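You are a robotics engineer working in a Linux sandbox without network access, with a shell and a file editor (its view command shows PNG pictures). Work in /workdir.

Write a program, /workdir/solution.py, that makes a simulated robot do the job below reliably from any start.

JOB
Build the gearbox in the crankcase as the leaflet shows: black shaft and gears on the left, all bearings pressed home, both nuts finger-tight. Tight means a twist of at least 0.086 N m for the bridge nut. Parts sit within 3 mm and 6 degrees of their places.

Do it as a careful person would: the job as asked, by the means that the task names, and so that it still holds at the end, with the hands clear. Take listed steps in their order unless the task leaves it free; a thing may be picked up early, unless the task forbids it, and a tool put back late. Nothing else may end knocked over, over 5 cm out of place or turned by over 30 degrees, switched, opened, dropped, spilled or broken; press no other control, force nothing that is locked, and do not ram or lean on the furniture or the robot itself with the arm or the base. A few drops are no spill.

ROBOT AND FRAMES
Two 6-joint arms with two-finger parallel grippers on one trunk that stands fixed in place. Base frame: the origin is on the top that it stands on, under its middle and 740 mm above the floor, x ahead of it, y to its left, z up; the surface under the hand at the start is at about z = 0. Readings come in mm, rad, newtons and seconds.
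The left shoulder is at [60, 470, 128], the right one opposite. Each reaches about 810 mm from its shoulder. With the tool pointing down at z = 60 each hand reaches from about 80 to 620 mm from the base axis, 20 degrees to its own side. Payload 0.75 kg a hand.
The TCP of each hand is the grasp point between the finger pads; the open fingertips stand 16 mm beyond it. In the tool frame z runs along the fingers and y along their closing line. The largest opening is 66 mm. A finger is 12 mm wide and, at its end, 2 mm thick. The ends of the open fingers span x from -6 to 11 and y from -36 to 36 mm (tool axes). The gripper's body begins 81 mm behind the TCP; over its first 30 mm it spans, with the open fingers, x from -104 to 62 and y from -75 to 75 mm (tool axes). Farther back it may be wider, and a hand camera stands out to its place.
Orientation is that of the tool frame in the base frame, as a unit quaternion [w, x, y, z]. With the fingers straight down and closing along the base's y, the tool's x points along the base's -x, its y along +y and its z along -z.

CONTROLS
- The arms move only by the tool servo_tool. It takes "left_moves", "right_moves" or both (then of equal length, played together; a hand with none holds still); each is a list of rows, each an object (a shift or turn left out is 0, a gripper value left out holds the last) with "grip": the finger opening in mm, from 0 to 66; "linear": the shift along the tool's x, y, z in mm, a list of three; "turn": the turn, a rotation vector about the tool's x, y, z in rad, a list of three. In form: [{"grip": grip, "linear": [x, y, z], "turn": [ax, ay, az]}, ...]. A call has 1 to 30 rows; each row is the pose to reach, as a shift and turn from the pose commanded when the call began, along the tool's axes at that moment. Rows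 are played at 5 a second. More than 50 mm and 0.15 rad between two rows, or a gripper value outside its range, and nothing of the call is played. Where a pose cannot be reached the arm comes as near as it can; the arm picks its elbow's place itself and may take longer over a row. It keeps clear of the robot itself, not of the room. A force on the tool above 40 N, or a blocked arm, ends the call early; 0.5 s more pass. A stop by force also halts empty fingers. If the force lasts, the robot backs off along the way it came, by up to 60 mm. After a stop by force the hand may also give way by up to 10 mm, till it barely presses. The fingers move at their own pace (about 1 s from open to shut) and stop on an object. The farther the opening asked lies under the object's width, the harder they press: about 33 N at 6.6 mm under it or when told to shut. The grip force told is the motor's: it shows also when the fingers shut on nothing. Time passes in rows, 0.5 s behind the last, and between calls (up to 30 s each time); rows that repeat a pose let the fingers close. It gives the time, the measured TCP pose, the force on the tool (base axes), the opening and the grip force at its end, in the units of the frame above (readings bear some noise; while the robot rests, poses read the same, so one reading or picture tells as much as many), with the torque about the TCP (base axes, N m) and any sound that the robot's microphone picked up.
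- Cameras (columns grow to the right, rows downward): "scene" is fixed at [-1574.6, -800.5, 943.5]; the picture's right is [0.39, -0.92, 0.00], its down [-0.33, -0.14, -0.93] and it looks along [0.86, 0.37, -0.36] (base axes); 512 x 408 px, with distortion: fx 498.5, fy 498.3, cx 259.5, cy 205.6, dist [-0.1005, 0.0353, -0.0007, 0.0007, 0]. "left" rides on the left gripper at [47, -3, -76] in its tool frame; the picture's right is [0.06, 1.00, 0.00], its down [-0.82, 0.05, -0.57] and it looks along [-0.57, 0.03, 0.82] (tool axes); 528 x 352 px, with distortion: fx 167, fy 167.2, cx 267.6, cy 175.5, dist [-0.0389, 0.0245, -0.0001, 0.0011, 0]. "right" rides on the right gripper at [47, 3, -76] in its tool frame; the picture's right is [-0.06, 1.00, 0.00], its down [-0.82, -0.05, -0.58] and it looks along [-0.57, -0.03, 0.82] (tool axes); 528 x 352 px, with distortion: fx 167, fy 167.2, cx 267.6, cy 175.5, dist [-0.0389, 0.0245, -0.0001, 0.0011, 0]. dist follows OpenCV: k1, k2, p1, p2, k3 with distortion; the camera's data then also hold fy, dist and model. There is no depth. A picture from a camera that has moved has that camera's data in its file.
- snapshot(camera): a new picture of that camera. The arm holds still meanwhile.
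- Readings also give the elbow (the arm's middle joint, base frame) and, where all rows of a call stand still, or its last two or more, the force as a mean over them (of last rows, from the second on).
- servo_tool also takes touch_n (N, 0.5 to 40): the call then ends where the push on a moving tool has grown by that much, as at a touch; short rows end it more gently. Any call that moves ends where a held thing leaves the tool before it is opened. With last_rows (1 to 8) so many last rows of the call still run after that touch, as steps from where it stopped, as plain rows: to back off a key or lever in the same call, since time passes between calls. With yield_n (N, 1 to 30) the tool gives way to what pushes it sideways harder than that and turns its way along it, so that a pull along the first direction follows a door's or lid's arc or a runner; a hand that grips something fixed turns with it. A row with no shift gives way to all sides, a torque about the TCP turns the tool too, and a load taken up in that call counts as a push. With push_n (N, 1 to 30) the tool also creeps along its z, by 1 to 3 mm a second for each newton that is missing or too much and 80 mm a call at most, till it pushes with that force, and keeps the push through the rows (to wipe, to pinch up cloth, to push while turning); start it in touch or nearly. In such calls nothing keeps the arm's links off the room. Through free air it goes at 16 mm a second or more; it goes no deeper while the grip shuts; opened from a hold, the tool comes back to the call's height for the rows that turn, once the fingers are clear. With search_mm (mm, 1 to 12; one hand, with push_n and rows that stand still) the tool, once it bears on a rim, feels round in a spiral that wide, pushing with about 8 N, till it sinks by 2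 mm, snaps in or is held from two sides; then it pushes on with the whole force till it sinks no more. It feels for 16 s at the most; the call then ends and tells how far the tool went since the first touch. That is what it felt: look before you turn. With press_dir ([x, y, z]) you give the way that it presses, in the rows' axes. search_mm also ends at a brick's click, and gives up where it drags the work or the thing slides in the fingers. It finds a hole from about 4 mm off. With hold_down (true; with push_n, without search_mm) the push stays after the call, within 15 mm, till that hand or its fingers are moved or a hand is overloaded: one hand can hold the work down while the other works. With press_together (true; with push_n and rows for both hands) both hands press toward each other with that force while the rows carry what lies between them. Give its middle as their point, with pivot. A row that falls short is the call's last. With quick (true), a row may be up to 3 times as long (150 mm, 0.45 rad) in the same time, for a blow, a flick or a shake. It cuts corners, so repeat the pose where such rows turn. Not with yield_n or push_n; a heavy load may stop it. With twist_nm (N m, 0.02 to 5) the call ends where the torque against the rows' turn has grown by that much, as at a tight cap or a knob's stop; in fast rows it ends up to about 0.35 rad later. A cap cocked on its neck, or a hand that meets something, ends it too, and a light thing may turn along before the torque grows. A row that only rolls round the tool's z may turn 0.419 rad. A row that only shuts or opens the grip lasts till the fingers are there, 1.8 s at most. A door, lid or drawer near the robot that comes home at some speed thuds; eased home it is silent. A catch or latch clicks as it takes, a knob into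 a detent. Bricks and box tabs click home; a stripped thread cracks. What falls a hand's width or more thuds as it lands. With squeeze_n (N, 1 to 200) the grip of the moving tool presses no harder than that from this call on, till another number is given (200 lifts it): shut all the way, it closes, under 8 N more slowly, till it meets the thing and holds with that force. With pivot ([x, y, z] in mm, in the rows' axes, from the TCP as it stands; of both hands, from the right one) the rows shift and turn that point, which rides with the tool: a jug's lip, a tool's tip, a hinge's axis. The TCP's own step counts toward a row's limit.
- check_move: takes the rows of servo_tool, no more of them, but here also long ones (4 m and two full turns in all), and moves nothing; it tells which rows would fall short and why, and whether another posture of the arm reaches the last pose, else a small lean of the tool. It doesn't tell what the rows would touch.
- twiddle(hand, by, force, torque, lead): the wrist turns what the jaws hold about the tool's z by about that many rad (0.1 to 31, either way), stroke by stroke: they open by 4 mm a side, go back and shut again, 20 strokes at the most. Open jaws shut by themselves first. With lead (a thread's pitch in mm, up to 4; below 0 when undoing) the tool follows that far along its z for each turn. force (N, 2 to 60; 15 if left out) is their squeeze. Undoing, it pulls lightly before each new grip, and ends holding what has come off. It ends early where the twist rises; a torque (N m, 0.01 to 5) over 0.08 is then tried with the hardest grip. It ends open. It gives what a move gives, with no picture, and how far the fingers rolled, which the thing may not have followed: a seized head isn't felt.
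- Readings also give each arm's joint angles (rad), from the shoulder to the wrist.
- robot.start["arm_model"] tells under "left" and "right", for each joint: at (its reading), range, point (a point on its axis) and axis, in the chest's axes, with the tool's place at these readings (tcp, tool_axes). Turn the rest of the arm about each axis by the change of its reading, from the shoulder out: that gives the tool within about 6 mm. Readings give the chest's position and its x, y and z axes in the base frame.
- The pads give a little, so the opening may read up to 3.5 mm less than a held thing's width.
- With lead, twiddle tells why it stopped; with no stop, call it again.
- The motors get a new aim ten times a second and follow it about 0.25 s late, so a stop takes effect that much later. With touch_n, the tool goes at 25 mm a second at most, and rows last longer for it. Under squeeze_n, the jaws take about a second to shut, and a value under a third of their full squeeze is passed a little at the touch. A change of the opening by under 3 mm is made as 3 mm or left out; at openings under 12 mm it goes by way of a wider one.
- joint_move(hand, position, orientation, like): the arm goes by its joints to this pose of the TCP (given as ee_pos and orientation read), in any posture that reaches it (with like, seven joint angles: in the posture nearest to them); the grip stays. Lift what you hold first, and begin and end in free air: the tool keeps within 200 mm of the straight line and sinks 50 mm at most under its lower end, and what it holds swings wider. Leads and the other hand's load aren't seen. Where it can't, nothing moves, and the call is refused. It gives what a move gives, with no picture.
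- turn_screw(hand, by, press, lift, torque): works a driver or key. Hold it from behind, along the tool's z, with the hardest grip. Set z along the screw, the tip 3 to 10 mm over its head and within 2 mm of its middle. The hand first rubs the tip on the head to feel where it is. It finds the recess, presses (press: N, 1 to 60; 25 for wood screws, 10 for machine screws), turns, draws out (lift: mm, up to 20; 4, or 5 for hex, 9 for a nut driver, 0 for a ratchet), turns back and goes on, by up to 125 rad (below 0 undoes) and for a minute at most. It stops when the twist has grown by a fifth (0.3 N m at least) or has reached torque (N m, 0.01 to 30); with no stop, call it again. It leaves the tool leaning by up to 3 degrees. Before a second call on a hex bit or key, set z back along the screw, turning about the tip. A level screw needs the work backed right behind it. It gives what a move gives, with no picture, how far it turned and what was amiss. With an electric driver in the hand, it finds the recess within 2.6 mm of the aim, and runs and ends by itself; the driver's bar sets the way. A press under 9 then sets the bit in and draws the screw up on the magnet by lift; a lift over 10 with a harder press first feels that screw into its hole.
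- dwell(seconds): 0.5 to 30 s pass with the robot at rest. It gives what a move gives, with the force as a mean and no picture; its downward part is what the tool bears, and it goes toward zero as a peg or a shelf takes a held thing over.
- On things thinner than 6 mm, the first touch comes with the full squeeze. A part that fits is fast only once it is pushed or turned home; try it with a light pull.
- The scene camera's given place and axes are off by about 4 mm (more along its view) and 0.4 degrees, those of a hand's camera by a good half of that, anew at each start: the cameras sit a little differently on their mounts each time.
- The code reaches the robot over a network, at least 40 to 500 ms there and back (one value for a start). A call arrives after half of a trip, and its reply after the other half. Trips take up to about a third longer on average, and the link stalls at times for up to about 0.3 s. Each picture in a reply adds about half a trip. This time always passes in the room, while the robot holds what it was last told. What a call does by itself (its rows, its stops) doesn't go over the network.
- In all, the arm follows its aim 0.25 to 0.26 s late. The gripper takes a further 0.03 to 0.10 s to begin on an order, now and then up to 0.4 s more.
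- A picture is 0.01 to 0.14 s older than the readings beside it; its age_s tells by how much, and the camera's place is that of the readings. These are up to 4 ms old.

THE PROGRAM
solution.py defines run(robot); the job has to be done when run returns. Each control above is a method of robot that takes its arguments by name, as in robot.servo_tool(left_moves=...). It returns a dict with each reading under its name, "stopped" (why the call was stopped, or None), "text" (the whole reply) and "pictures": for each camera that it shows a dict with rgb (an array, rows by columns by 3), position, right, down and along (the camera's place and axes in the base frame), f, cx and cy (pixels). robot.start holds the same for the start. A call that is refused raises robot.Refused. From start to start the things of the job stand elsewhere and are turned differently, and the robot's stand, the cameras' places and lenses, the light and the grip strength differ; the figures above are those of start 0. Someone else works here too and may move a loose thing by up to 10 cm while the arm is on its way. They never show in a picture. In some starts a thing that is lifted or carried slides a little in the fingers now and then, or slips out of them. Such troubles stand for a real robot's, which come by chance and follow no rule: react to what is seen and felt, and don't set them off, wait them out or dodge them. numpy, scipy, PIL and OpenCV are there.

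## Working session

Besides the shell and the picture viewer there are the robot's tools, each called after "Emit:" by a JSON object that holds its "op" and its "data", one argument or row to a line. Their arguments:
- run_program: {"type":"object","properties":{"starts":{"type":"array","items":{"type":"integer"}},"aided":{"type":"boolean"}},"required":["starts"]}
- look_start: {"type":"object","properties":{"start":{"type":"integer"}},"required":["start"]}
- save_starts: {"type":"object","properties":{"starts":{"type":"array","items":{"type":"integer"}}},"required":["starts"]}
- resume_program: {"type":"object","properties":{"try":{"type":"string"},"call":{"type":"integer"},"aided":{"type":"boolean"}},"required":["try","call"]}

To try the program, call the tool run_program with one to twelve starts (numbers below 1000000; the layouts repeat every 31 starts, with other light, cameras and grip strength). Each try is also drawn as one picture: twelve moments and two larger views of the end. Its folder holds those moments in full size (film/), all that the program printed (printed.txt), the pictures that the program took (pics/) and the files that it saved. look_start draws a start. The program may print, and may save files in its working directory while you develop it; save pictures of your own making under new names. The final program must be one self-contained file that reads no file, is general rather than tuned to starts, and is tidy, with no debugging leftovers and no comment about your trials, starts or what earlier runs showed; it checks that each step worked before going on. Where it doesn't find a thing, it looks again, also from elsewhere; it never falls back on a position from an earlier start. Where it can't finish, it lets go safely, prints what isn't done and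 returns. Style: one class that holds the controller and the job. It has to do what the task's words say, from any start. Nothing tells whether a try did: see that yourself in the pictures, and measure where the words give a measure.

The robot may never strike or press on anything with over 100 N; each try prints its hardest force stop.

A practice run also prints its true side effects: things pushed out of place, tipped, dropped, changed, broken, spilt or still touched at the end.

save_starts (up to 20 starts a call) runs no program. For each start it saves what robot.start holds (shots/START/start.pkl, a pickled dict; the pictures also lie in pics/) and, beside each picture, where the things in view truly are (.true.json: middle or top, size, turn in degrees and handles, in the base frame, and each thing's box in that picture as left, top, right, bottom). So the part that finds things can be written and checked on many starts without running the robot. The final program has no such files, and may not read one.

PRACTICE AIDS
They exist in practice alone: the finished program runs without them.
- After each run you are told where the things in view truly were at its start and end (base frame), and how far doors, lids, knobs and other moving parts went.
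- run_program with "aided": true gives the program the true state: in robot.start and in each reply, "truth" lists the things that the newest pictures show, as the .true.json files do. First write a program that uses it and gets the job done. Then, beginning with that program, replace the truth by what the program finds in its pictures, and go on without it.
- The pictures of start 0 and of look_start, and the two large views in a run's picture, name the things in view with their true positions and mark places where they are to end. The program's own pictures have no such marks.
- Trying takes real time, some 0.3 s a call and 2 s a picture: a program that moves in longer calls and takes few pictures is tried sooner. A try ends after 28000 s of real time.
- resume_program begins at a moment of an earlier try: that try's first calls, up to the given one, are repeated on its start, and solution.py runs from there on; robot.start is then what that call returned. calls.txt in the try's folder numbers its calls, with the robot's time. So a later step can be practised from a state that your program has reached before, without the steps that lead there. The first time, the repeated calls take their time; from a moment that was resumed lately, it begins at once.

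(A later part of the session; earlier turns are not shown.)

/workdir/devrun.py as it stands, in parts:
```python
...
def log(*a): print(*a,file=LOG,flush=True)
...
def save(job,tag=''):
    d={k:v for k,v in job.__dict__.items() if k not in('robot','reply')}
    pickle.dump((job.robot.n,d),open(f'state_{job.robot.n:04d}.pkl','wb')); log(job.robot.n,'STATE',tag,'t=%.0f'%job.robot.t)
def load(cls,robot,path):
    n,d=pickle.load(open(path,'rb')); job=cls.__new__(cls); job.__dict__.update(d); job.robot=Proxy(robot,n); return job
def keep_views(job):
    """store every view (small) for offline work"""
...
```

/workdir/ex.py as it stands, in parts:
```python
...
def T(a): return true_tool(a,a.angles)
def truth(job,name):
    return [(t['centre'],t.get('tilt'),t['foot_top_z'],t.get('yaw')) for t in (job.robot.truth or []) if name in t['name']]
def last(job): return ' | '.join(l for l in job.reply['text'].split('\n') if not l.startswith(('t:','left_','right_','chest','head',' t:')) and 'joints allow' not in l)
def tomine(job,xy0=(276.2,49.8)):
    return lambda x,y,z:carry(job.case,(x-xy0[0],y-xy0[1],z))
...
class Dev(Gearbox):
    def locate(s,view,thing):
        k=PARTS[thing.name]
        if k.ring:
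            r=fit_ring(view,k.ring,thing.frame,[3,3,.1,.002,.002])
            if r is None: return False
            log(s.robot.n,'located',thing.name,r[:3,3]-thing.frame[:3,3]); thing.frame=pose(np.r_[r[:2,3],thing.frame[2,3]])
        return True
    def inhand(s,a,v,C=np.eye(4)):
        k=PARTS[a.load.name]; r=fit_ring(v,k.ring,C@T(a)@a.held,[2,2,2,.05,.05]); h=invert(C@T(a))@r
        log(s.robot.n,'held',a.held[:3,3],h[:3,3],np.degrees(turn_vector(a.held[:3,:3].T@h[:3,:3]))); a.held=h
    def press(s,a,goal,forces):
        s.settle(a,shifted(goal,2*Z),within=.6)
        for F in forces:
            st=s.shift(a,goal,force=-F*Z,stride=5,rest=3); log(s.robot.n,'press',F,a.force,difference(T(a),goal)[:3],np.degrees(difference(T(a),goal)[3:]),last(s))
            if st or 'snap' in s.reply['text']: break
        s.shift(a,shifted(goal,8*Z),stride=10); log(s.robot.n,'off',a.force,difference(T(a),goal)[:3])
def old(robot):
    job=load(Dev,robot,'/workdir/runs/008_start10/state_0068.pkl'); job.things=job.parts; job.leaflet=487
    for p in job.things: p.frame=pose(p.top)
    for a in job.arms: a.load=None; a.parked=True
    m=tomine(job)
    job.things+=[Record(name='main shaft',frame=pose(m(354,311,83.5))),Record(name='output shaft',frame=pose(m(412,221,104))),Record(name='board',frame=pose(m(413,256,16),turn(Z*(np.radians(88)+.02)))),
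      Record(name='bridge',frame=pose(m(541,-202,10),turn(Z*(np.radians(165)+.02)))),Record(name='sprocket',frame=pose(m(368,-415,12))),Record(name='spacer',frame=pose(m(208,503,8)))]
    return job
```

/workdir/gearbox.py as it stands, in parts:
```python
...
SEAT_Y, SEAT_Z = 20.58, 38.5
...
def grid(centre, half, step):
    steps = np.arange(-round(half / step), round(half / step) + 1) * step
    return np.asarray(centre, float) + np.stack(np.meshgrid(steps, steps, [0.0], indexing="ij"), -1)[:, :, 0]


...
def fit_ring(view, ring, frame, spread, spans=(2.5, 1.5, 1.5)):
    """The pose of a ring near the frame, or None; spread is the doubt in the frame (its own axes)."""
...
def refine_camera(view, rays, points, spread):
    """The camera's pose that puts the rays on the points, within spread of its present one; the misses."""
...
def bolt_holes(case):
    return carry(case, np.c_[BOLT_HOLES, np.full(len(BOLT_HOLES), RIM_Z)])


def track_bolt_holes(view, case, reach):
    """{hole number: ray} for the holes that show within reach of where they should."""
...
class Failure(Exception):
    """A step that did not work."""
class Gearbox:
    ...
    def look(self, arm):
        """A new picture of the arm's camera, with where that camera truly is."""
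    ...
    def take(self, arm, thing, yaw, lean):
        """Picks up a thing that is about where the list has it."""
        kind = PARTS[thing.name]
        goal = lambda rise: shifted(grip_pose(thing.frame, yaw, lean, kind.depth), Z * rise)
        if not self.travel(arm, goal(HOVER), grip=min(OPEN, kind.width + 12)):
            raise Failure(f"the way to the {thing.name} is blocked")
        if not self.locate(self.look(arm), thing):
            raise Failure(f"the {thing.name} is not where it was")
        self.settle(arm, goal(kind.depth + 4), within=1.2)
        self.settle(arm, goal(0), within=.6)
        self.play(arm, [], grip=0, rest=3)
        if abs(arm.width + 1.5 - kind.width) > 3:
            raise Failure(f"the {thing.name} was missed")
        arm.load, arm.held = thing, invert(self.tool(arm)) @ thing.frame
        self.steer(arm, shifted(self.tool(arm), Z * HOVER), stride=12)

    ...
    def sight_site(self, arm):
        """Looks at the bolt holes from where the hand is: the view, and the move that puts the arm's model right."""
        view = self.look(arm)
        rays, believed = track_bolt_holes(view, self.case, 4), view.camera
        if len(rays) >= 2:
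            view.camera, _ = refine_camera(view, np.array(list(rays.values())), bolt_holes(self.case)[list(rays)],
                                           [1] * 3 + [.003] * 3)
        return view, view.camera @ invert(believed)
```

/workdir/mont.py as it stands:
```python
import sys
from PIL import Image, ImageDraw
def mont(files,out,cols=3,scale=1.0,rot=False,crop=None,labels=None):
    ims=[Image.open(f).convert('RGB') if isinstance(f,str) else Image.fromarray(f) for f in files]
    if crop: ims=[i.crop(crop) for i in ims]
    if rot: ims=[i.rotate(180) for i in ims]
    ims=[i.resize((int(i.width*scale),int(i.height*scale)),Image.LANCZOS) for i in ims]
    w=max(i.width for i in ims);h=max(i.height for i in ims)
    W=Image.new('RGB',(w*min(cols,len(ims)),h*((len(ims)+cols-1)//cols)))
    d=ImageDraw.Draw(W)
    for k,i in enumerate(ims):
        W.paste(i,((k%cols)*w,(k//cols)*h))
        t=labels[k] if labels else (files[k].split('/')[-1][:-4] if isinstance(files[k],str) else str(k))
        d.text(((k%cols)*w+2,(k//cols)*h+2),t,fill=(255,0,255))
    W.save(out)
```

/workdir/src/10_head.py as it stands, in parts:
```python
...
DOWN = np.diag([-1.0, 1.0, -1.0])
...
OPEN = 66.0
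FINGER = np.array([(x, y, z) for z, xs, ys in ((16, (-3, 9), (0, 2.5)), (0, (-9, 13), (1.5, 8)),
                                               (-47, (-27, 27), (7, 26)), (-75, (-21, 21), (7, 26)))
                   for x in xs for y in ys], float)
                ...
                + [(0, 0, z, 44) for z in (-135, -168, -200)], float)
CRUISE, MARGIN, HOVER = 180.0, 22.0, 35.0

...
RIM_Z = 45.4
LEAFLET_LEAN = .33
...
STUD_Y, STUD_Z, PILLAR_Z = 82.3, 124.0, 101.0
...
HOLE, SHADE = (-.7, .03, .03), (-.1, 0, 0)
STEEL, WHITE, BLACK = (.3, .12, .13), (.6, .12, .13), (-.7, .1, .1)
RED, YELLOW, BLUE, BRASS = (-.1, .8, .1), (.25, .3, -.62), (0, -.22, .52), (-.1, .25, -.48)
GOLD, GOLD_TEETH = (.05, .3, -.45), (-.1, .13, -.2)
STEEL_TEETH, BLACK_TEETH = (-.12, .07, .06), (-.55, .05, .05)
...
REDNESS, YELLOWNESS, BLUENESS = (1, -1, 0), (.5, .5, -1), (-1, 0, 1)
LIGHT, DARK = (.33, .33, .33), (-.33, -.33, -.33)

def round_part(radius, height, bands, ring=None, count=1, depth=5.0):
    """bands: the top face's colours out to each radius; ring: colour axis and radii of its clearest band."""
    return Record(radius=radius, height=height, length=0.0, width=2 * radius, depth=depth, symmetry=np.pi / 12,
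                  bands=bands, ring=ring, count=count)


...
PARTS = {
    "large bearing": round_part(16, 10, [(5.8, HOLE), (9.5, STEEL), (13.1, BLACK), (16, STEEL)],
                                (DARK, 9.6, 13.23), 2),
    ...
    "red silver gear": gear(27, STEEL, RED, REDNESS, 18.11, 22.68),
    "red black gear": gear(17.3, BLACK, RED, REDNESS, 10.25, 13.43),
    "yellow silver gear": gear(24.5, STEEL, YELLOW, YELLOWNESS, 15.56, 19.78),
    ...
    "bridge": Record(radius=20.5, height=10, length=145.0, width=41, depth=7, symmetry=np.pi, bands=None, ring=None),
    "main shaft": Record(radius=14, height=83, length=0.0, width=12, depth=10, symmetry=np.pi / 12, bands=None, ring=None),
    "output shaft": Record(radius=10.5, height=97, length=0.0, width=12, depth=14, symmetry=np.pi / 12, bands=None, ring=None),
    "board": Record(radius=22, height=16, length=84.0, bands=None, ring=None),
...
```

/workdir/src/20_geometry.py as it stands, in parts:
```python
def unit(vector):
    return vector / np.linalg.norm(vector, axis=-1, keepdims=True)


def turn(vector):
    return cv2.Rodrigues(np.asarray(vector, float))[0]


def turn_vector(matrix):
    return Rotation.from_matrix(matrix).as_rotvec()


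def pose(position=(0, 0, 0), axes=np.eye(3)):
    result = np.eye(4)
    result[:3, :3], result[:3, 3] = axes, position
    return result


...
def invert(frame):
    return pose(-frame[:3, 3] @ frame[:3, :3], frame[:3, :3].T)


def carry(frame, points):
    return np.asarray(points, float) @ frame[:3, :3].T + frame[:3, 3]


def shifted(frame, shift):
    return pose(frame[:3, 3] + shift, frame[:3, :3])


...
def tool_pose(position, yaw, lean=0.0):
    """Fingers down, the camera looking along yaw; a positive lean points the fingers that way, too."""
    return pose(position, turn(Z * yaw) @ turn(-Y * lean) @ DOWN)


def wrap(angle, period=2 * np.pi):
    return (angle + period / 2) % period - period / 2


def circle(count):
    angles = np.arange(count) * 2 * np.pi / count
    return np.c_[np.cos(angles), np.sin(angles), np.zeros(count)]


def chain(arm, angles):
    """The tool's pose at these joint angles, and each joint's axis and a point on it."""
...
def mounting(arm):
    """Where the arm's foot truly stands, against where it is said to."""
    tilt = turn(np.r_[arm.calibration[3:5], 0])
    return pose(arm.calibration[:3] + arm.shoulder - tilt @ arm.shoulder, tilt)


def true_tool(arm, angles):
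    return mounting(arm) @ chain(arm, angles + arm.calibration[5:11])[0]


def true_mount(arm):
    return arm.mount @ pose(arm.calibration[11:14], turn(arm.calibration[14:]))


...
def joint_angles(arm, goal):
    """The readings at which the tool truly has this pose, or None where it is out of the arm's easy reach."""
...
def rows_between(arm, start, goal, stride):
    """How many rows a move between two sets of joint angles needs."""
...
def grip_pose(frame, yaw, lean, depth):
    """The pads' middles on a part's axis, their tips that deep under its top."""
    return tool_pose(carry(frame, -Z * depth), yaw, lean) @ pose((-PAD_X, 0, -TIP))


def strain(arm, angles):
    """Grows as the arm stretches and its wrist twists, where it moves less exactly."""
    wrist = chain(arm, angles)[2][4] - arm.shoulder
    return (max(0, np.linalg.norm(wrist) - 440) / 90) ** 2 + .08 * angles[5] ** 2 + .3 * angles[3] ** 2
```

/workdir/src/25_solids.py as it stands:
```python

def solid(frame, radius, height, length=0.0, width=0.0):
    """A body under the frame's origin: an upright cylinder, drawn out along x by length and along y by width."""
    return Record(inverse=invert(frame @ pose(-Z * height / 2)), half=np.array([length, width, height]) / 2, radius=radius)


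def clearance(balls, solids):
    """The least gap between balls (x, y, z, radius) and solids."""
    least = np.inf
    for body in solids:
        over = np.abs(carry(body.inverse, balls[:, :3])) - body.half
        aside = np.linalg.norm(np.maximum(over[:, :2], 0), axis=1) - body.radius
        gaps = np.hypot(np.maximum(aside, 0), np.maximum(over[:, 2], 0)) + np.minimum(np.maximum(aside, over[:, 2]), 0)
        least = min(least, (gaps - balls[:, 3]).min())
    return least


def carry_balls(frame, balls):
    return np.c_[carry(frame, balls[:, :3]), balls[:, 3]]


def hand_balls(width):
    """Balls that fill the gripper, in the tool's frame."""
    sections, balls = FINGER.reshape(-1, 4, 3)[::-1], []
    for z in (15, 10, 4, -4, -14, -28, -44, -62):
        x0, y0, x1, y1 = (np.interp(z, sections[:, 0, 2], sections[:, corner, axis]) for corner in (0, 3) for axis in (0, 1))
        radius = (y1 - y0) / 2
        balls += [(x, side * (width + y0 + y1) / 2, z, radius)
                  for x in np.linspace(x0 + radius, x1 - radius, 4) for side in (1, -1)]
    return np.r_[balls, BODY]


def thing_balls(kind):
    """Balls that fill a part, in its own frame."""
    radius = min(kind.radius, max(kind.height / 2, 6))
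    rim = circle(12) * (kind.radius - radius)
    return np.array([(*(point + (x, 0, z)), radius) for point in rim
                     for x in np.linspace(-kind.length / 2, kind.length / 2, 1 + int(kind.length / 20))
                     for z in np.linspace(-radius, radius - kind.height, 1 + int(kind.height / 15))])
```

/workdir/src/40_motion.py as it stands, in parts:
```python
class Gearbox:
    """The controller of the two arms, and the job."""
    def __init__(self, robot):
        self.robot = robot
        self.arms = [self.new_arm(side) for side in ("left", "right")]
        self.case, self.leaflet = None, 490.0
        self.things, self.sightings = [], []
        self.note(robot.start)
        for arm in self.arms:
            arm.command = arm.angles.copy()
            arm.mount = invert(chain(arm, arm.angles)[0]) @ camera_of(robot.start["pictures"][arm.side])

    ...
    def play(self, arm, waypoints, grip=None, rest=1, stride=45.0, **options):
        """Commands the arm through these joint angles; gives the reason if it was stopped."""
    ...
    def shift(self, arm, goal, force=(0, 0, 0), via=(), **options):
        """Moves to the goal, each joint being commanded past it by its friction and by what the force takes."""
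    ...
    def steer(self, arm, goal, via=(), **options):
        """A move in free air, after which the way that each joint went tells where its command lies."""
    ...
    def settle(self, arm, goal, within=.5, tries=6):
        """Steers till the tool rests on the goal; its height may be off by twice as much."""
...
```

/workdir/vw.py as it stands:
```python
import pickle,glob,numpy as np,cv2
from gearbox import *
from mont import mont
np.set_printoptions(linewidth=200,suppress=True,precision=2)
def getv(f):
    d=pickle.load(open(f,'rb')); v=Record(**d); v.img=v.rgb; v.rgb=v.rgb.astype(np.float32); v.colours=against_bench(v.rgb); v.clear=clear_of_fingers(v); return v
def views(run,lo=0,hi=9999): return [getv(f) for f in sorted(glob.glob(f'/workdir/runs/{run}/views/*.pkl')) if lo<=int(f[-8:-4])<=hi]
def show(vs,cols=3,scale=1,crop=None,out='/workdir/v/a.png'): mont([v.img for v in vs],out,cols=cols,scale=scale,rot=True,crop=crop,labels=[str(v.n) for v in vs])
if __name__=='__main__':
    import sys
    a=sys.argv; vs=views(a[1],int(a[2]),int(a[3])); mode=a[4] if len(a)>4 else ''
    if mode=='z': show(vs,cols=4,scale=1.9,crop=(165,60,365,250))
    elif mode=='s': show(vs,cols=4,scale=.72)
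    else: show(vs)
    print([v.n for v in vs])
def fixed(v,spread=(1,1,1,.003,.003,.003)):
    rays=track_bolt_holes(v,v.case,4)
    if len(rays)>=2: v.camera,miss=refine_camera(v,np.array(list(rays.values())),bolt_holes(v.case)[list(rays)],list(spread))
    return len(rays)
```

View /workdir/v/a.png

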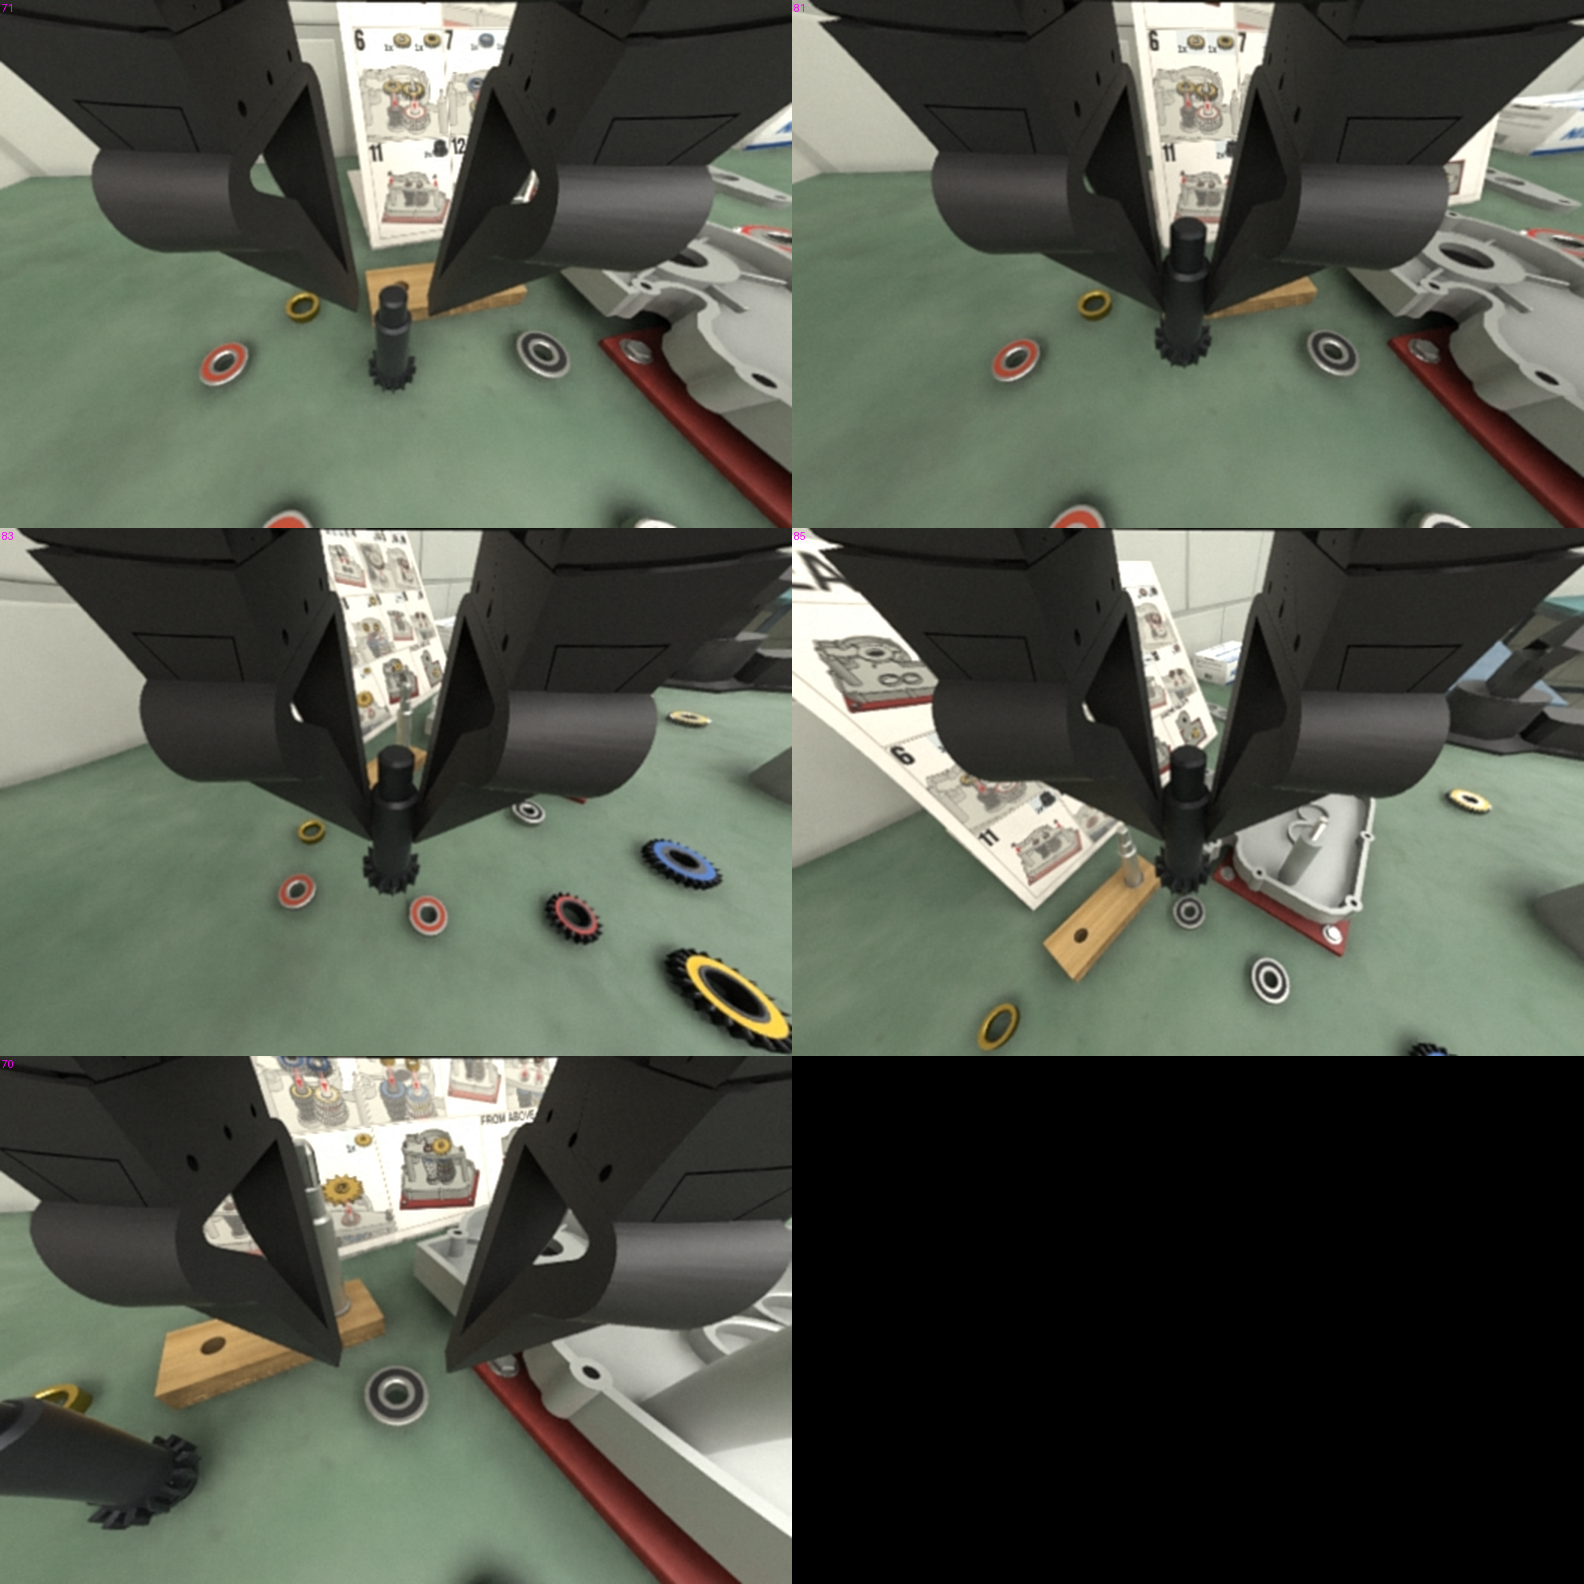

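```bash
cd /workdir; python3 - <<'E'
p='/workdir/src/10_head.py'; s=open(p).read()
a=s.index("def round_part(")
s=s[:a]+'''def kind_of(profile, width, depth, length=0.0, bands=None, ring=None, count=1):
    """profile: (radius, depth under the top) at the end of each section; length draws it out sideways.
    width and depth: where the fingertips grip it. bands: the top face's colours out to each radius.
    ring: the colour axis and radii of its clearest band."""
    return Record(profile=profile, radius=max(profile)[0], height=profile[-1][1], width=width, depth=depth,
                  length=length, bands=bands, ring=ring, count=count)


def disc(radius, height, depth, bands, ring, count=1):
    return kind_of([(radius, height)], 2 * radius, depth, 0, bands, ring, count)


def gear(radius, body, paint, axis, inner, outer):
    teeth = BLACK_TEETH if body == BLACK else STEEL_TEETH
    return disc(radius, 12, 8, [(8.6, HOLE), (inner, body), (outer, paint), (radius, teeth)], (axis, inner, outer))


PARTS = {
    "large bearing": disc(16, 10, 5.5, [(5.8, HOLE), (9.5, STEEL), (13.1, BLACK), (16, STEEL)], (DARK, 9.6, 13.23), 2),
    "small bearing": disc(14, 8, 4.5, [(5.8, HOLE), (8.2, STEEL), (12.2, RED), (14, STEEL)], (REDNESS, 8.09, 12.35), 2),
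    "spacer": disc(12, 8, 5, [(8.3, (-.5, .03, 0)), (12.3, BRASS)], (YELLOWNESS, 7.94, 12.41), 2),
    "white gear": disc(30.5, 12, 8, [(8.6, HOLE), (21.6, STEEL), (26.2, WHITE), (30.5, STEEL_TEETH)], (LIGHT, 8.6, 26.18)),
    "red silver gear": gear(27, STEEL, RED, REDNESS, 18.11, 22.68),
    "red black gear": gear(17.3, BLACK, RED, REDNESS, 10.25, 13.43),
    "yellow silver gear": gear(24.5, STEEL, YELLOW, YELLOWNESS, 15.56, 19.78),
    "yellow black gear": gear(20, BLACK, YELLOW, YELLOWNESS, 10.89, 15.75),
    "blue silver gear": gear(21.7, STEEL, BLUE, BLUENESS, 13.08, 17.04),
    "blue black gear": gear(22.5, BLACK, BLUE, BLUENESS, 13.32, 18.45),
    "sprocket": disc(29.5, 12, 8, [(4.5, HOLE), (23, GOLD), (29.5, GOLD_TEETH)], None),
    "nut": disc(8.5, 10, 5, [(8.5, (-.9, .1, .13))], None, 2),
    "bridge": kind_of([(20.5, 10)], 41, 7, 145),
    "main shaft": kind_of([(6, 12), (8.5, 62), (14, 74), (6, 83)], 17, 26),
    "output shaft": kind_of([(6, 26), (8.5, 80), (10.5, 87), (6, 97)], 17, 38),
    "board": kind_of([(22, 16)], 44, 0, 84),
}
'''
open(p,'w').write(s)
p='/workdir/src/25_solids.py'; s=open(p).read()
a=s.index("def carry_balls")
s='''

def solid(frame, radius, height, length=0.0, width=0.0):
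    """A body under the frame's origin: an upright cylinder, drawn out along x by length and along y by width."""
    return np.r_[invert(frame @ pose(-Z * height / 2))[:3].ravel(), length / 2, width / 2, height / 2, radius]


def sections(kind):
    """(radius, top, bottom) of each section of a part, as depths under its top."""
    return [(radius, top, bottom) for (_, top), (radius, bottom) in zip([(0, 0)] + kind.profile, kind.profile)]


def solids_of(kind, frame):
    return [solid(frame @ pose(-Z * top), radius, bottom - top, kind.length) for radius, top, bottom in sections(kind)]


def clearance(balls, solids):
    """The least gap between balls (x, y, z, radius) and solids."""
    solids = np.asarray(solids)
    frames = solids[:, :12].reshape(-1, 3, 4)
    over = np.abs(frames[..., :3] @ balls[:, :3].T + frames[..., 3:]) - solids[:, 12:15, None]
    aside, above = np.hypot(*np.maximum(over[:, :2], 0).transpose(1, 0, 2)) - solids[:, 15:], over[:, 2]
    gaps = np.hypot(np.maximum(aside, 0), np.maximum(above, 0)) + np.minimum(np.maximum(aside, above), 0)
    return (gaps - balls[:, 3]).min()


'''+s[a:]
s=s.replace("sections, balls = FINGER","cuts, balls = FINGER").replace("np.interp(z, sections[:, 0, 2], sections[:, corner, axis])","np.interp(z, cuts[:, 0, 2], cuts[:, corner, axis])")
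s=s[:s.index("def thing_balls")]+'''def balls_of(kind):
    """Balls that fill a part, in its own frame."""
    balls = []
    for radius, top, bottom in sections(kind):
        size = min(radius, (bottom - top) / 2)
        balls += [(*(point + (x, 0, -depth)), size) for point in circle(12 if size < radius else 1) * (radius - size)
                  for x in np.linspace(-kind.length / 2, kind.length / 2, 1 + int(kind.length / 20))
                  for depth in np.linspace(top + size, bottom - size, 1 + int((bottom - top) / 13))]
    return np.array(balls)
'''
open(p,'w').write(s)
E
cat > src/45_routes.py <<'E'

    # Keeping clear.

    def solids(self, skip=None, hollow=False):
        """What stands on the bench, as far as it is known; hollow leaves out the crankcase's body."""
        found = [solid(pose(600 * Z), 50, 600)]
        for arm in self.arms:
            foot = arm.shoulder * (1, 1, 0)
            found += [solid(pose(foot + 75 * Z), 115, 75), solid(pose(foot + 190 * Z), 85, 190)]
        if self.case is not None:
            card = pose((self.leaflet, self.case[1, 3], 0), turn(Y * LEAFLET_LEAN))
            found.append(solid(card @ pose((5, 0, 310)), 5, 310, 0, 450))
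            for side in (STUD_Y, -STUD_Y):
                found += [solid(self.case @ pose((0, side, top)), radius, top) for radius, top in ((10, PILLAR_Z), (4, STUD_Z))]
            if not hollow:
                found += [solid(self.case @ pose((-4, 0, RIM_Z)), 20, RIM_Z, 85, 175),
                          solid(self.case @ pose((106, 44, RIM_Z)), 20, RIM_Z, 78, 96),
                          solid(self.case @ pose((0, 0, 12)), 2, 12, 146, 226)]
        for thing in self.things + self.fitted:
            if thing is not skip and not any(thing is arm.load for arm in self.arms):
                found += solids_of(PARTS[thing.name], thing.frame)
        return np.array(found)

    def shape(self, arm, width):
        """Balls that fill the hand and its load, in the tool's frame."""
        if arm.load is None:
            return hand_balls(width)
        return np.r_[hand_balls(width), carry_balls(arm.held, balls_of(PARTS[arm.load.name]))]

    def raised(self, arm, angles, height):
        """The joint angles with the hand and its load over that height, drawn in if need be."""
        tool = true_tool(arm, angles)
        balls = carry_balls(tool, self.shape(arm, arm.width))
        rise = max(0, height - (balls[:, 2] - balls[:, 3]).min())
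        inward = unit((arm.shoulder - tool[:3, 3]) * (1, 1, 0))
        for drawn in range(0, 200, 20):
            found = joint_angles(arm, shifted(tool, Z * rise + inward * drawn))
            if found is not None:
                return found
        return angles

    def home(self, arm):
        return tool_pose(arm.shoulder * (1, 1, 0) + (270, -40 * arm.sign, 265), 0)

    def travel(self, arm, goal, grip=None):
        """Goes to a pose in free air by the lowest route that keeps clear of everything; tells whether it did."""
        angles = joint_angles(arm, goal)
        if angles is None:
            return False
        for other in self.arms:
            if other is not arm and not other.parked:
                self.park(other)
        solids, shape = np.r_[self.solids(), [solid(pose(), 3000, 100)]], self.shape(arm, max(arm.width, grip or 0))

        def gap(posture):
            return clearance(arm_balls(arm, posture, shape), solids)

        def spare(via):
            """How far the route keeps off, beyond the margin; next to its ends the margin is less."""
            stops = [arm.angles, *via, angles]
            path = np.vstack([np.linspace(a, b, 2 + rows_between(arm, a, b, 18)) for a, b in zip(stops, stops[1:])])
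            return min(gap(posture) for posture in path) - min(MARGIN, gap(stops[0]) - 2, gap(angles) - 2)

        routes = [[]]
        for height in ROUTE_HEIGHTS:
            up, over = self.raised(arm, arm.angles, height), self.raised(arm, angles, height)
            routes += [[up], [over], [up, over]]
        routes.append([up, joint_angles(arm, self.home(arm)), over])
        via = next((route for route in routes if spare(route) > 0), None)
        arm.parked = False
        stops = [stop for stop in (max(routes, key=spare) if via is None else via) for _ in range(2)]
        return not self.steer(arm, goal, via=stops, rest=3, grip=grip)

    def park(self, arm):
        arm.parked = True
        self.travel(arm, self.home(arm))
        arm.parked = True
E
cat >> src/25_solids.py <<'E'


def arm_balls(arm, angles, hand):
    """The hand's balls and those of the forearm, in the base frame."""
    tool, _, points = chain(arm, angles + arm.calibration[5:11])
    forearm = np.c_[np.linspace(points[2], points[4], 6)[1:-1], np.full(4, 40.0)]
    return carry_balls(mounting(arm), np.r_[carry_balls(tool, hand), forearm])
E
cat > src/55_planning.py <<'E'

    # Choosing the arm and its grip.

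    def best_grip(self, arm, kind, frame, lean, rise, solids):
        """The cost and the yaw of the best way to hold a part in this place and up to rise over it."""
        hand, best = hand_balls(opening(kind)), (np.inf, None)
        for yaw in heading(frame) + np.arange(0, 2 * np.pi - .01, np.pi if kind.length else np.pi / 12):
            goal = grip_pose(frame, yaw, lean, kind.depth)
            gap = clearance(np.vstack([carry_balls(shifted(goal, Z * up), hand) for up in np.arange(0, rise, 15)]), solids)
            cost = 20 / (gap + .5) if gap > 0 else np.inf
            if cost < best[0]:
                low, high = (joint_angles(arm, shifted(goal, Z * up)) for up in (0, rise))
                if low is not None and high is not None:
                    best = min(best, (cost + strain(arm, high), yaw), key=lambda entry: entry[0])
        return best

    def fittings(self, name, site):
        """The ways to put a part in its place, cheapest first."""
        solids, found = self.solids(hollow=True), []
        for arm in self.arms:
            for lean in site.leans:
                cost, yaw = self.best_grip(arm, PARTS[name], site.frame, lean, site.rise, solids)
                if yaw is not None:
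                    found.append(Record(arm=arm, lean=lean, yaw=yaw, cost=2 * cost + 8 * (lean - .1) ** 2))
        return sorted(found, key=lambda way: way.cost)

    def best_pick(self, thing, frame, ways):
        """Of the ways to set a thing down, the one that is best with picking it up in that place: cost, yaw, way."""
        solids, best = self.solids(thing), (np.inf, None, None)
        for way in ways:
            if way.cost < best[0]:
                cost, yaw = self.best_grip(way.arm, PARTS[thing.name], frame, way.lean, HOVER, solids)
                best = min(best, (cost + way.cost, yaw, way), key=lambda entry: entry[0])
        return best

    def free_spots(self, thing, arms):
        """Places on the bench with room for a thing, those that suit both arms first."""
        kind, solids, found = PARTS[thing.name], self.solids(thing), []
        balls = balls_of(kind)
        for point in grid((270, 0, kind.height), 420, 30).reshape(-1, 3):
            reaches = [np.linalg.norm((point - arm.shoulder)[:2]) for arm in arms]
            for yaw in (np.pi / 2, 1.2, 1.94) if kind.length else (0,):
                frame = pose(point, turn(Z * yaw))
                if 100 < point[0] < 450 and 230 < min(reaches) and max(reaches) < 600:
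                    gap = clearance(carry_balls(frame, balls), solids)
                    if gap > 12:
                        found.append((max(reaches) + 2500 / min(gap, 60), frame))
        return [frame for _, frame in sorted(found, key=lambda entry: entry[0])]

    def relay(self, thing, ways):
        """Brings a thing to a free spot from which it can be fitted in one of these ways."""
        kind, solids = PARTS[thing.name], self.solids(thing)
        lifts = [Record(arm=arm, lean=lean, cost=8 * (lean - .1) ** 2) for arm in self.arms for lean in RELAY_LEANS]
        _, yaw, lift = self.best_pick(thing, thing.frame, lifts)
        if lift is None:
            raise Failure(f"the {thing.name} is out of reach")
        options = []
        for spot in self.free_spots(thing, (lift.arm, ways[0].arm))[:15]:
            cost, down = self.best_grip(lift.arm, kind, spot, lift.lean, HOVER, solids)
            options.append((cost + self.best_pick(thing, spot, ways[:3])[0], down, spot))
        cost, down, spot = min(options, key=lambda option: option[0], default=(np.inf, None, None))
        if cost == np.inf:
            raise Failure(f"there is no room to hand over the {thing.name}")
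        self.take(lift.arm, thing, yaw, lift.lean)
        self.put_down(lift.arm, spot, down)

    def fetch(self, name, site):
        """Takes a part of this name into the hand that is to fit it; gives the way to fit it."""
        ways = self.fittings(name, site)
        if not ways:
            raise Failure(f"the place of the {name} is out of reach")
        thing = self.find(name)
        cost, yaw, way = self.best_pick(thing, thing.frame, ways)
        if cost > ways[0].cost + RELAY_COST:
            self.relay(thing, ways)
            cost, yaw, way = self.best_pick(thing, thing.frame, ways)
        self.take(way.arm, thing, yaw, way.lean)
        return way
E
cat > src/60_handling.py <<'E'

    # Picking up and carrying.

    def tool(self, arm):
        return true_tool(arm, arm.angles)

    def take(self, arm, thing, yaw, lean):
        """Picks up a thing that is about where the list has it."""
        kind = PARTS[thing.name]

        def goal(rise):
            return shifted(grip_pose(thing.frame, yaw, lean, kind.depth), Z * rise)

        if not self.travel(arm, goal(max(HOVER, kind.depth + 15)), grip=opening(kind)):
            raise Failure(f"the way to the {thing.name} is blocked")
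        if not self.locate(self.look(arm), thing):
            raise Failure(f"the {thing.name} is not where it was")
        self.settle(arm, goal(kind.depth + 4), within=1.2)
        self.settle(arm, goal(0), within=.7)
        self.play(arm, [], grip=0, rest=3)
        if abs(arm.width + 1.5 - kind.width) > 3:
            raise Failure(f"the {thing.name} was missed")
        arm.load, arm.held = thing, invert(self.tool(arm)) @ thing.frame
        self.steer(arm, shifted(self.tool(arm), Z * HOVER), stride=12)

    def carrying(self, arm, frame, yaw):
        """The tool's pose, about at this yaw, that holds its load upright in the frame's place."""
        axis = DOWN @ arm.held[:3, 2]
        upright = turn(unit(np.cross(axis, Z) + 1e-9) * np.arccos(min(1, axis[2]))) @ DOWN
        tool = pose(axes=turn(Z * yaw) @ upright)
        if PARTS[arm.load.name].length:
            tool = pose(axes=turn(Z * wrap(heading(frame) - heading(tool @ arm.held), np.pi))) @ tool
        return shifted(tool, frame[:3, 3] - (tool @ arm.held)[:3, 3])

    def let_go(self, arm, width=None):
        thing = arm.load
        thing.frame = self.tool(arm) @ arm.held
        self.play(arm, [], grip=width or opening(PARTS[thing.name]), rest=2)
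        arm.load = arm.held = None

    def put_down(self, arm, frame, yaw):
        """Sets the load down on the bench."""
        thing = arm.load
        self.travel(arm, self.carrying(arm, shifted(frame, Z * HOVER), yaw))
        self.measure_load(arm, self.look(arm))
        self.shift(arm, self.carrying(arm, shifted(frame, -Z), yaw), stride=12)
        self.let_go(arm)
        thing.frame = pose(np.r_[thing.frame[:2, 3], frame[2, 3]], turn(Z * heading(thing.frame)))
        self.steer(arm, shifted(self.tool(arm), Z * HOVER))

    def sight_site(self, arm):
        """Looks at the bolt holes from where the hand is: the view, and the move that puts the arm's model right."""
        view = self.look(arm)
        rays, believed = track_bolt_holes(view, self.case, 4), view.camera
        if len(rays) >= 2:
            view.camera, _ = refine_camera(view, np.array(list(rays.values())), bolt_holes(self.case)[list(rays)],
                                           [1] * 3 + [.003] * 3)
        return view, view.camera @ invert(believed)
E
cat >> src/20_geometry.py <<'E'


def heading(frame):
    return np.arctan2(frame[1, 0], frame[0, 0])


def opening(kind):
    return min(OPEN, kind.width + 12)
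E
python3 - <<'E'
p='/workdir/src/10_head.py'; s=open(p).read()
s=s.replace("CRUISE, MARGIN, HOVER = 180.0, 22.0, 35.0","MARGIN, HOVER = 18.0, 35.0\nROUTE_HEIGHTS = (75, 150, 190)\nRELAY_LEANS, RELAY_COST = (.1, .3, .5, .7, -.15, -.35), 7.0")
open(p,'w').write(s)
p='/workdir/src/40_motion.py'; s=open(p).read()
s=s.replace("self.things, self.sightings = [], []","self.things, self.fitted, self.sightings = [], [], []"); open(p,'w').write(s)
p='/workdir/ex.py'; s=open(p).read()
a=s.index("    def inhand"); b=s.index("    def press")
s=s[:a]+'''    def find(s,name): return [t for t in s.things if t.name==name][0]
    def measure_load(s,a,v):
        k=PARTS[a.load.name]; tool=v.camera@invert(true_mount(a))
        if not k.ring: return
        r=fit_ring(v,k.ring,tool@a.held,[2,2,2,.05,.05]); h=invert(tool)@r
        log(s.robot.n,'held',a.held[:3,3],h[:3,3],np.degrees(turn_vector(a.held[:3,:3].T@h[:3,:3]))); a.held=h
    def take(s,arm,thing,yaw,lean):
        log(s.robot.n,'TAKE',arm.side,thing.name,thing.frame[:3,3],'yaw %.2f lean %.2f'%(wrap(yaw),lean)); Gearbox.take(s,arm,thing,yaw,lean)
    def done(s,thing,frame):
        s.things=[t for t in s.things if t is not thing]; thing.frame=frame; s.fitted.append(thing)
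'''+s[b:s.index("def old(")]+'''def old14(robot):
    job=load(Dev,robot,'/workdir/runs/008_start14/state_0084.pkl'); job.things=job.parts; job.leaflet=487; job.fitted=[]
    for p in job.things: p.frame=pose(p.top)
    for a in job.arms: a.load=None; a.parked=True
    m=tomine(job); y=heading(job.case)
    job.things+=[Record(name='main shaft',frame=pose(m(458,136,83.5))),Record(name='output shaft',frame=pose(m(406,35,104))),Record(name='board',frame=pose(m(406,70,16),turn(Z*(np.radians(90)+y)))),
      Record(name='bridge',frame=pose(m(157,-640,10),turn(Z*(np.radians(161)+y)))),Record(name='sprocket',frame=pose(m(407,-417,12))),Record(name='nut',frame=pose(m(385,-333,10)))]
    return job
'''
s=s.replace("xy0=(276.2,49.8)","xy0=(276.2,-150.1)")
open(p,'w').write(s)
E
python3 build.py; cat > t3.py <<'E'
import os; os.chdir('/tmp')
import sys; sys.path.insert(0,'/workdir')
from ex import *
import time
class Rb: start={}; Refused=Exception
job=old14(Rb())
for n,s in ((244,16),(283,83),(333,-19),(297,-295),(190,-354)):
    p=tomine(job)(n,s,0); print(min((t.frame[:3,3]-p for t in job.things),key=lambda d:np.linalg.norm(d[:2])))
for name,z,y,rise,leans in (('large bearing',40,20.58,25,(0,.15,.3)),('red black gear',68,20.58,75,(0,.15,.3)),('output shaft',128,-20.58,30,(.15,.3,.45,.6,.75)),('main shaft',114,20.58,30,(.15,.3,.45,.6,.75))):
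    t=time.time(); site=Record(frame=job.case@pose((0,y,z)),rise=rise,leans=leans); ways=job.fittings(name,site)
    print(name,[(w.arm.side,w.lean,round(wrap(w.yaw),2),round(w.cost,1)) for w in ways],time.time()-t)
    th=job.find(name); print(job.best_pick(th,th.frame,ways)[:2],time.time()-t)
    print([s[:2,3] for s in job.free_spots(th,job.arms)[:6]],time.time()-t)
E
python3 t3.py
```

```text
[ 0.  -0.4 12. ]
[-0.1 -0.5 10. ]
[ 0.5 -0.5 10. ]
[ 0.7  0.3 12. ]
[-0.3 -0.6 12. ]
large bearing [('right', 0.15, np.float64(1.32), np.float64(1.6)), ('right', 0.3, np.float64(1.05), np.float64(1.6)), ('right', 0, np.float64(1.32), np.float64(2.1))] 0.07691192626953125
(np.float64(3.510351151068112), np.float64(1.0471975511965976)) 0.12205743789672852
[array([120.,  60.]), array([120.,  90.]), array([120., -60.]), array([120., -90.]), array([150.,  90.]), array([180.,  90.])] 0.13485097885131836
red black gear [('right', 0.15, np.float64(1.32), np.float64(1.2)), ('right', 0, np.float64(1.58), np.float64(1.3)), ('right', 0.3, np.float64(1.05), np.float64(1.5))] 0.10702967643737793
(np.float64(2.674300445231786), np.float64(1.308996938995747)) 0.2004225254058838
[array([240.,  30.]), array([120.,  60.]), array([120.,  90.]), array([120., -90.]), array([120., -60.]), array([150.,  90.])] 0.2136681079864502
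output shaft [('right', 0.15, np.float64(1.58), np.float64(1.1)), ('right', 0.3, np.float64(1.58), np.float64(1.7)), ('right', 0.45, np.float64(1.58), np.float64(2.8)), ('right', 0.6, np.float64(-0.78), np.float64(3.9)), ('right', 0.75, np.float64(-0.52), np.float64(5.4)), ('left', 0.75, np.float64(-1.04), np.float64(8.4))] 0.19449567794799805
(np.float64(4.698775484659306), np.float64(1.0471975511965976)) 0.2588839530944824
[array([120.,  60.]), array([120., -60.]), array([120., -90.]), array([120.,  90.]), array([150.,  90.]), array([180.,  90.])] 0.272533655166626
main shaft [('right', 0.15, np.float64(1.58), np.float64(1.0)), ('right', 0.3, np.float64(1.05), np.float64(1.4)), ('right', 0.45, np.float64(1.05), np.float64(2.0)), ('right', 0.6, np.float64(1.05), np.float64(3.2)), ('right', 0.75, np.float64(1.05), np.float64(5.1)), ('left', 0.6, np.float64(-1.56), np.float64(7.1)), ('left', 0.75, np.float64(-1.56), np.float64(7.4))] 0.16865849494934082
(np.float64(7.523288427627113), np.float64(5.497787143782138)) 0.2806274890899658
[array([120.,  60.]), array([120., -60.]), array([120.,  90.]), array([120., -90.]), array([150.,  90.]), array([180.,  90.])] 0.29534053802490234
```

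```bash
cd /workdir; cat > solution.py <<'E'
import sys; sys.path.insert(0,'/workdir')
from ex import *
def run(robot):
    job=old14(robot); keep_views(job); L,R=job.arms
    for sy in (-1,1):
        seat=job.case@pose((-.2,sy*SEAT_Y,SEAT_Z)); S=seat[:3,3]
        way=job.fetch('large bearing',Record(frame=shifted(seat,2*Z),rise=25,leans=(0,.15,.3))); a=way.arm; yaw=way.yaw; part=a.load
        job.travel(a,job.carrying(a,shifted(seat,Z*22),yaw))
        v,C=job.sight_site(a); job.measure_load(a,v); log('fix',carry(C,S)-S)
        where=lambda:(C@T(a)@a.held)[:3,3]-S-10*Z
        goal=invert(C)@job.carrying(a,shifted(seat,12*Z),yaw); ok=job.settle(a,goal,within=.5); w0=where()
        job.shift(a,shifted(goal,-6*Z),stride=2,rest=1); log(job.robot.n,ok,w0,'->',where(),a.force)
        job.let_go(a,37); job.done(part,shifted(seat,2*Z))
        job.steer(a,shifted(goal,4*Z)); v=job.look(a); v.camera=C@v.camera
        r=fit_ring(v,PARTS[part.name].ring,shifted(seat,3*Z),[2,2,4,.15,.15],spans=(3.5,2.5,1.5,1.5)); log('after',r[:3,3]-S,np.degrees(r[:2,2]),truth(job,'large'))
        job.play(a,[],grip=22)
        job.press(a,invert(C)@grip_pose(shifted(seat,2.5*Z),yaw,0,0),(6,12,18,25,32))
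        v=job.look(a); v.camera=C@v.camera
        r=fit_ring(v,PARTS[part.name].ring,shifted(seat,2*Z),[2,2,4,.15,.15]); log('pressed',r is not None and (r[:3,3]-S,np.degrees(r[:2,2])),truth(job,'large'))
    job.park(a); save(job)
    for name in ('output shaft','main shaft'):
        part=job.find(name); top=part.frame[:3,3]
        for yaw in (-1.5,-.9,-.3):
            d=np.array([np.cos(yaw),np.sin(yaw),0])
            if job.travel(L,tool_pose(top-d*15+Z*45,yaw,.1),grip=66): job.look(L)
            if job.travel(L,tool_pose(top*(1,1,0)-d*45+Z*62,yaw,.7),grip=66): job.look(L)
        job.travel(L,shifted(T(L),(-40,40,100)))
E
```

```text
(no output)
```

Emit:
{"op": "resume_program", "data": {
  "try": "008_start14",
  "call": 84,
  "aided": true
}}

```text
start 14: the program ran to its end; ended at 411 s after 102 calls; force stops 1, the hardest at 68 N; side effects: none; picture: runs/023_start14/film.png
truly, at the start (base frame, mm): main shaft middle [458.0, 136.0, 42.0], turned -152.0 degrees; output shaft middle [406.0, 35.0, 56.0], turned -90.0 degrees; white ringed silver gear middle [91.0, -311.0, 6.0], turned -103.0 degrees; red ringed black gear middle [244.0, 16.0, 6.0], turned -74.0 degrees; red ringed silver gear middle [297.0, -295.0, 6.0], turned 49.0 degrees; yellow ringed black gear middle [156.0, 198.0, 6.0], turned 27.0 degrees; yellow ringed silver gear middle [89.0, -182.0, 6.0], turned -163.0 degrees; blue ringed black gear middle [163.0, -2.0, 6.0], turned -61.0 degrees; blue ringed silver gear middle [190.0, -354.0, 6.0], turned 34.0 degrees; brass spacer middle [445.0, -29.0, 4.0], turned -43.0 degrees; bearing bridge middle [157.0, -640.0, 5.0], turned 161.0 degrees; front sprocket middle [407.0, -417.0, 6.0], turned -122.0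 degrees; large bearing middle [333.0, -19.0, 5.0], turned -83.0 degrees; large bearing middle [283.0, 83.0, 5.0], turned 22.0 degrees; small bearing middle [313.0, 141.0, 4.0], turned -81.0 degrees; bridge nut middle [385.0, -333.0, 5.0], turned 109.0 degrees
truly, at the end (base frame, mm): main shaft middle [465.0, 212.0, 12.0], turned 170.0 degrees; output shaft middle [406.0, 35.0, 56.0], turned -90.0 degrees; white ringed silver gear middle [91.0, -311.0, 6.0], turned -103.0 degrees; red ringed black gear middle [244.0, 16.0, 6.0], turned -74.0 degrees; red ringed silver gear middle [297.0, -295.0, 6.0], turned 49.0 degrees; yellow ringed silver gear middle [89.0, -182.0, 6.0], turned -163.0 degrees; blue ringed silver gear middle [190.0, -354.0, 6.0], turned 34.0 degrees; brass spacer middle [445.0, -29.0, 4.0], turned -43.0 degrees; brass spacer middle [572.0, 212.0, 4.0], turned 42.0 degrees; bearing bridge middle [157.0, -640.0, 5.0], turned 161.0 degrees; front sprocket middle [407.0, -417.0, 6.0], turned -122.0 degrees; large bearing middle [276.0, -129.0, 35.0], turned -127.0 degrees; large bearing middle [276.0, -171.0, 35.0], turned -98.0 degrees; small bearing middle [313.0, 141.0, 4.0], turned -81.0 degrees; bridge nut middle [385.0, -333.0, 5.0], turned 109.0 degrees; small bearing middle [436.0, 196.0, 4.0], turned 170.0 degrees
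```

```bash
cd /workdir; cat runs/023_start14/log.txt; python3 vw.py 023_start14 0 900 s
```

```text
84 TAKE right large bearing [283.  83.  10.] yaw 1.05 lean 0.30
86 located large bearing [ 0.1  0.5 -0.1]
99 held [ 1.  -1.1  9.9] [ 1.2 -0.2 10.1] [-0.5  0.1 -0. ]
fix [ 0. -0. -0.]
102 True [0.4 0.2 1.5] -> [ 0.5  0.1 -2.5] [ 0.  -0.4  7. ]
after [0.9 0.6 5. ] [1.3 9.7] [([333.0, -19.0, 5.0], 0, [0.0, 10.0], -83.0), ([276.0, -170.0, 39.0], 9, [31.0, 47.0], -98.0)]
109 press 6 [ 0.7 -2.7 11.3] [-0.2 -0.2 -0.8] [ 0.1 -0.   0.2] heard: snap
110 off [-0.5 -0.1 -3.5] [-1.4 -1.1  5.2]
pressed (array([ 0.4, -0.5,  1. ]), array([0.5, 0.6])) [([333.0, -19.0, 5.0], 0, [0.0, 10.0], -83.0), ([276.0, -171.0, 35.0], 0, [30.0, 40.0], -98.0)]
111 TAKE left large bearing [334.2 -18.6  10. ] yaw -1.31 lean 0.70
114 located large bearing [ 1.2 -1.1 -0. ]
122 held [ 1.5  3.  12. ] [ 0.8  0.5 11.1] [-0.1  0.3 -0. ]
125 TAKE right large bearing [122.7 -91.3  10. ] yaw 1.58 lean 0.15
129 located large bearing [ 0.2  1.6 -0.1]
140 held [ 2.7 -0.2 11. ] [ 3.2 -0.2 11.4] [ 0.5  0.1 -0. ]
fix [ 0.1 -0.1 -0.3]
147 False [-0.8  0.7  2.5] -> [ 1.2  0.2 -2.8] [-2.4 -3.   5.7]
after [ 0.3 -0.9  5.7] [ 1.6 -9.9] [([276.0, -130.0, 39.0], 11, [30.0, 48.0], -128.0), ([276.0, -171.0, 35.0], 0, [30.0, 40.0], -98.0)]
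155 press 6 [-2.6 -1.2 21.2] [0.2 0.7 4. ] [ 0.6 -0.3 -0.1] 
156 press 12 [-1.7 -0.5 29.4] [0.1 0.7 4. ] [ 0.6 -0.4 -0.1] 
157 STOPPED servo_tool stopped in row 12 (right hand): the force on the tool passed its limit at 68 N (the readings are from after the stop); the commanded pose is now the measured one
157 press 18 [-1.4 -3.1  2.2] [-1.4 -2.2 -1.1] [-0.3 -0.1  0.4] heard: snap | stops so far: 1, the hardest at 68 N | stopped in row 12 (right hand): the force on the tool passed its limit at 68 N (the readings are from after the stop); the commanded pose is now the measured one
158 off [-0.3  0.9 -3.9] [ 0.  -0.8  4.8]
pressed (array([0.1, 0.2, 1.4]), array([-0.4,  0.2])) [([276.0, -129.0, 35.0], 0, [30.0, 40.0], -127.0), ([276.0, -171.0, 35.0], 0, [30.0, 40.0], -98.0)]
160 STATE  t=354
[86, 99, 105, 111, 114, 122, 129, 140, 150, 159, 162, 164, 166, 168, 170, 172, 175, 177, 179, 181, 183, 185]
```

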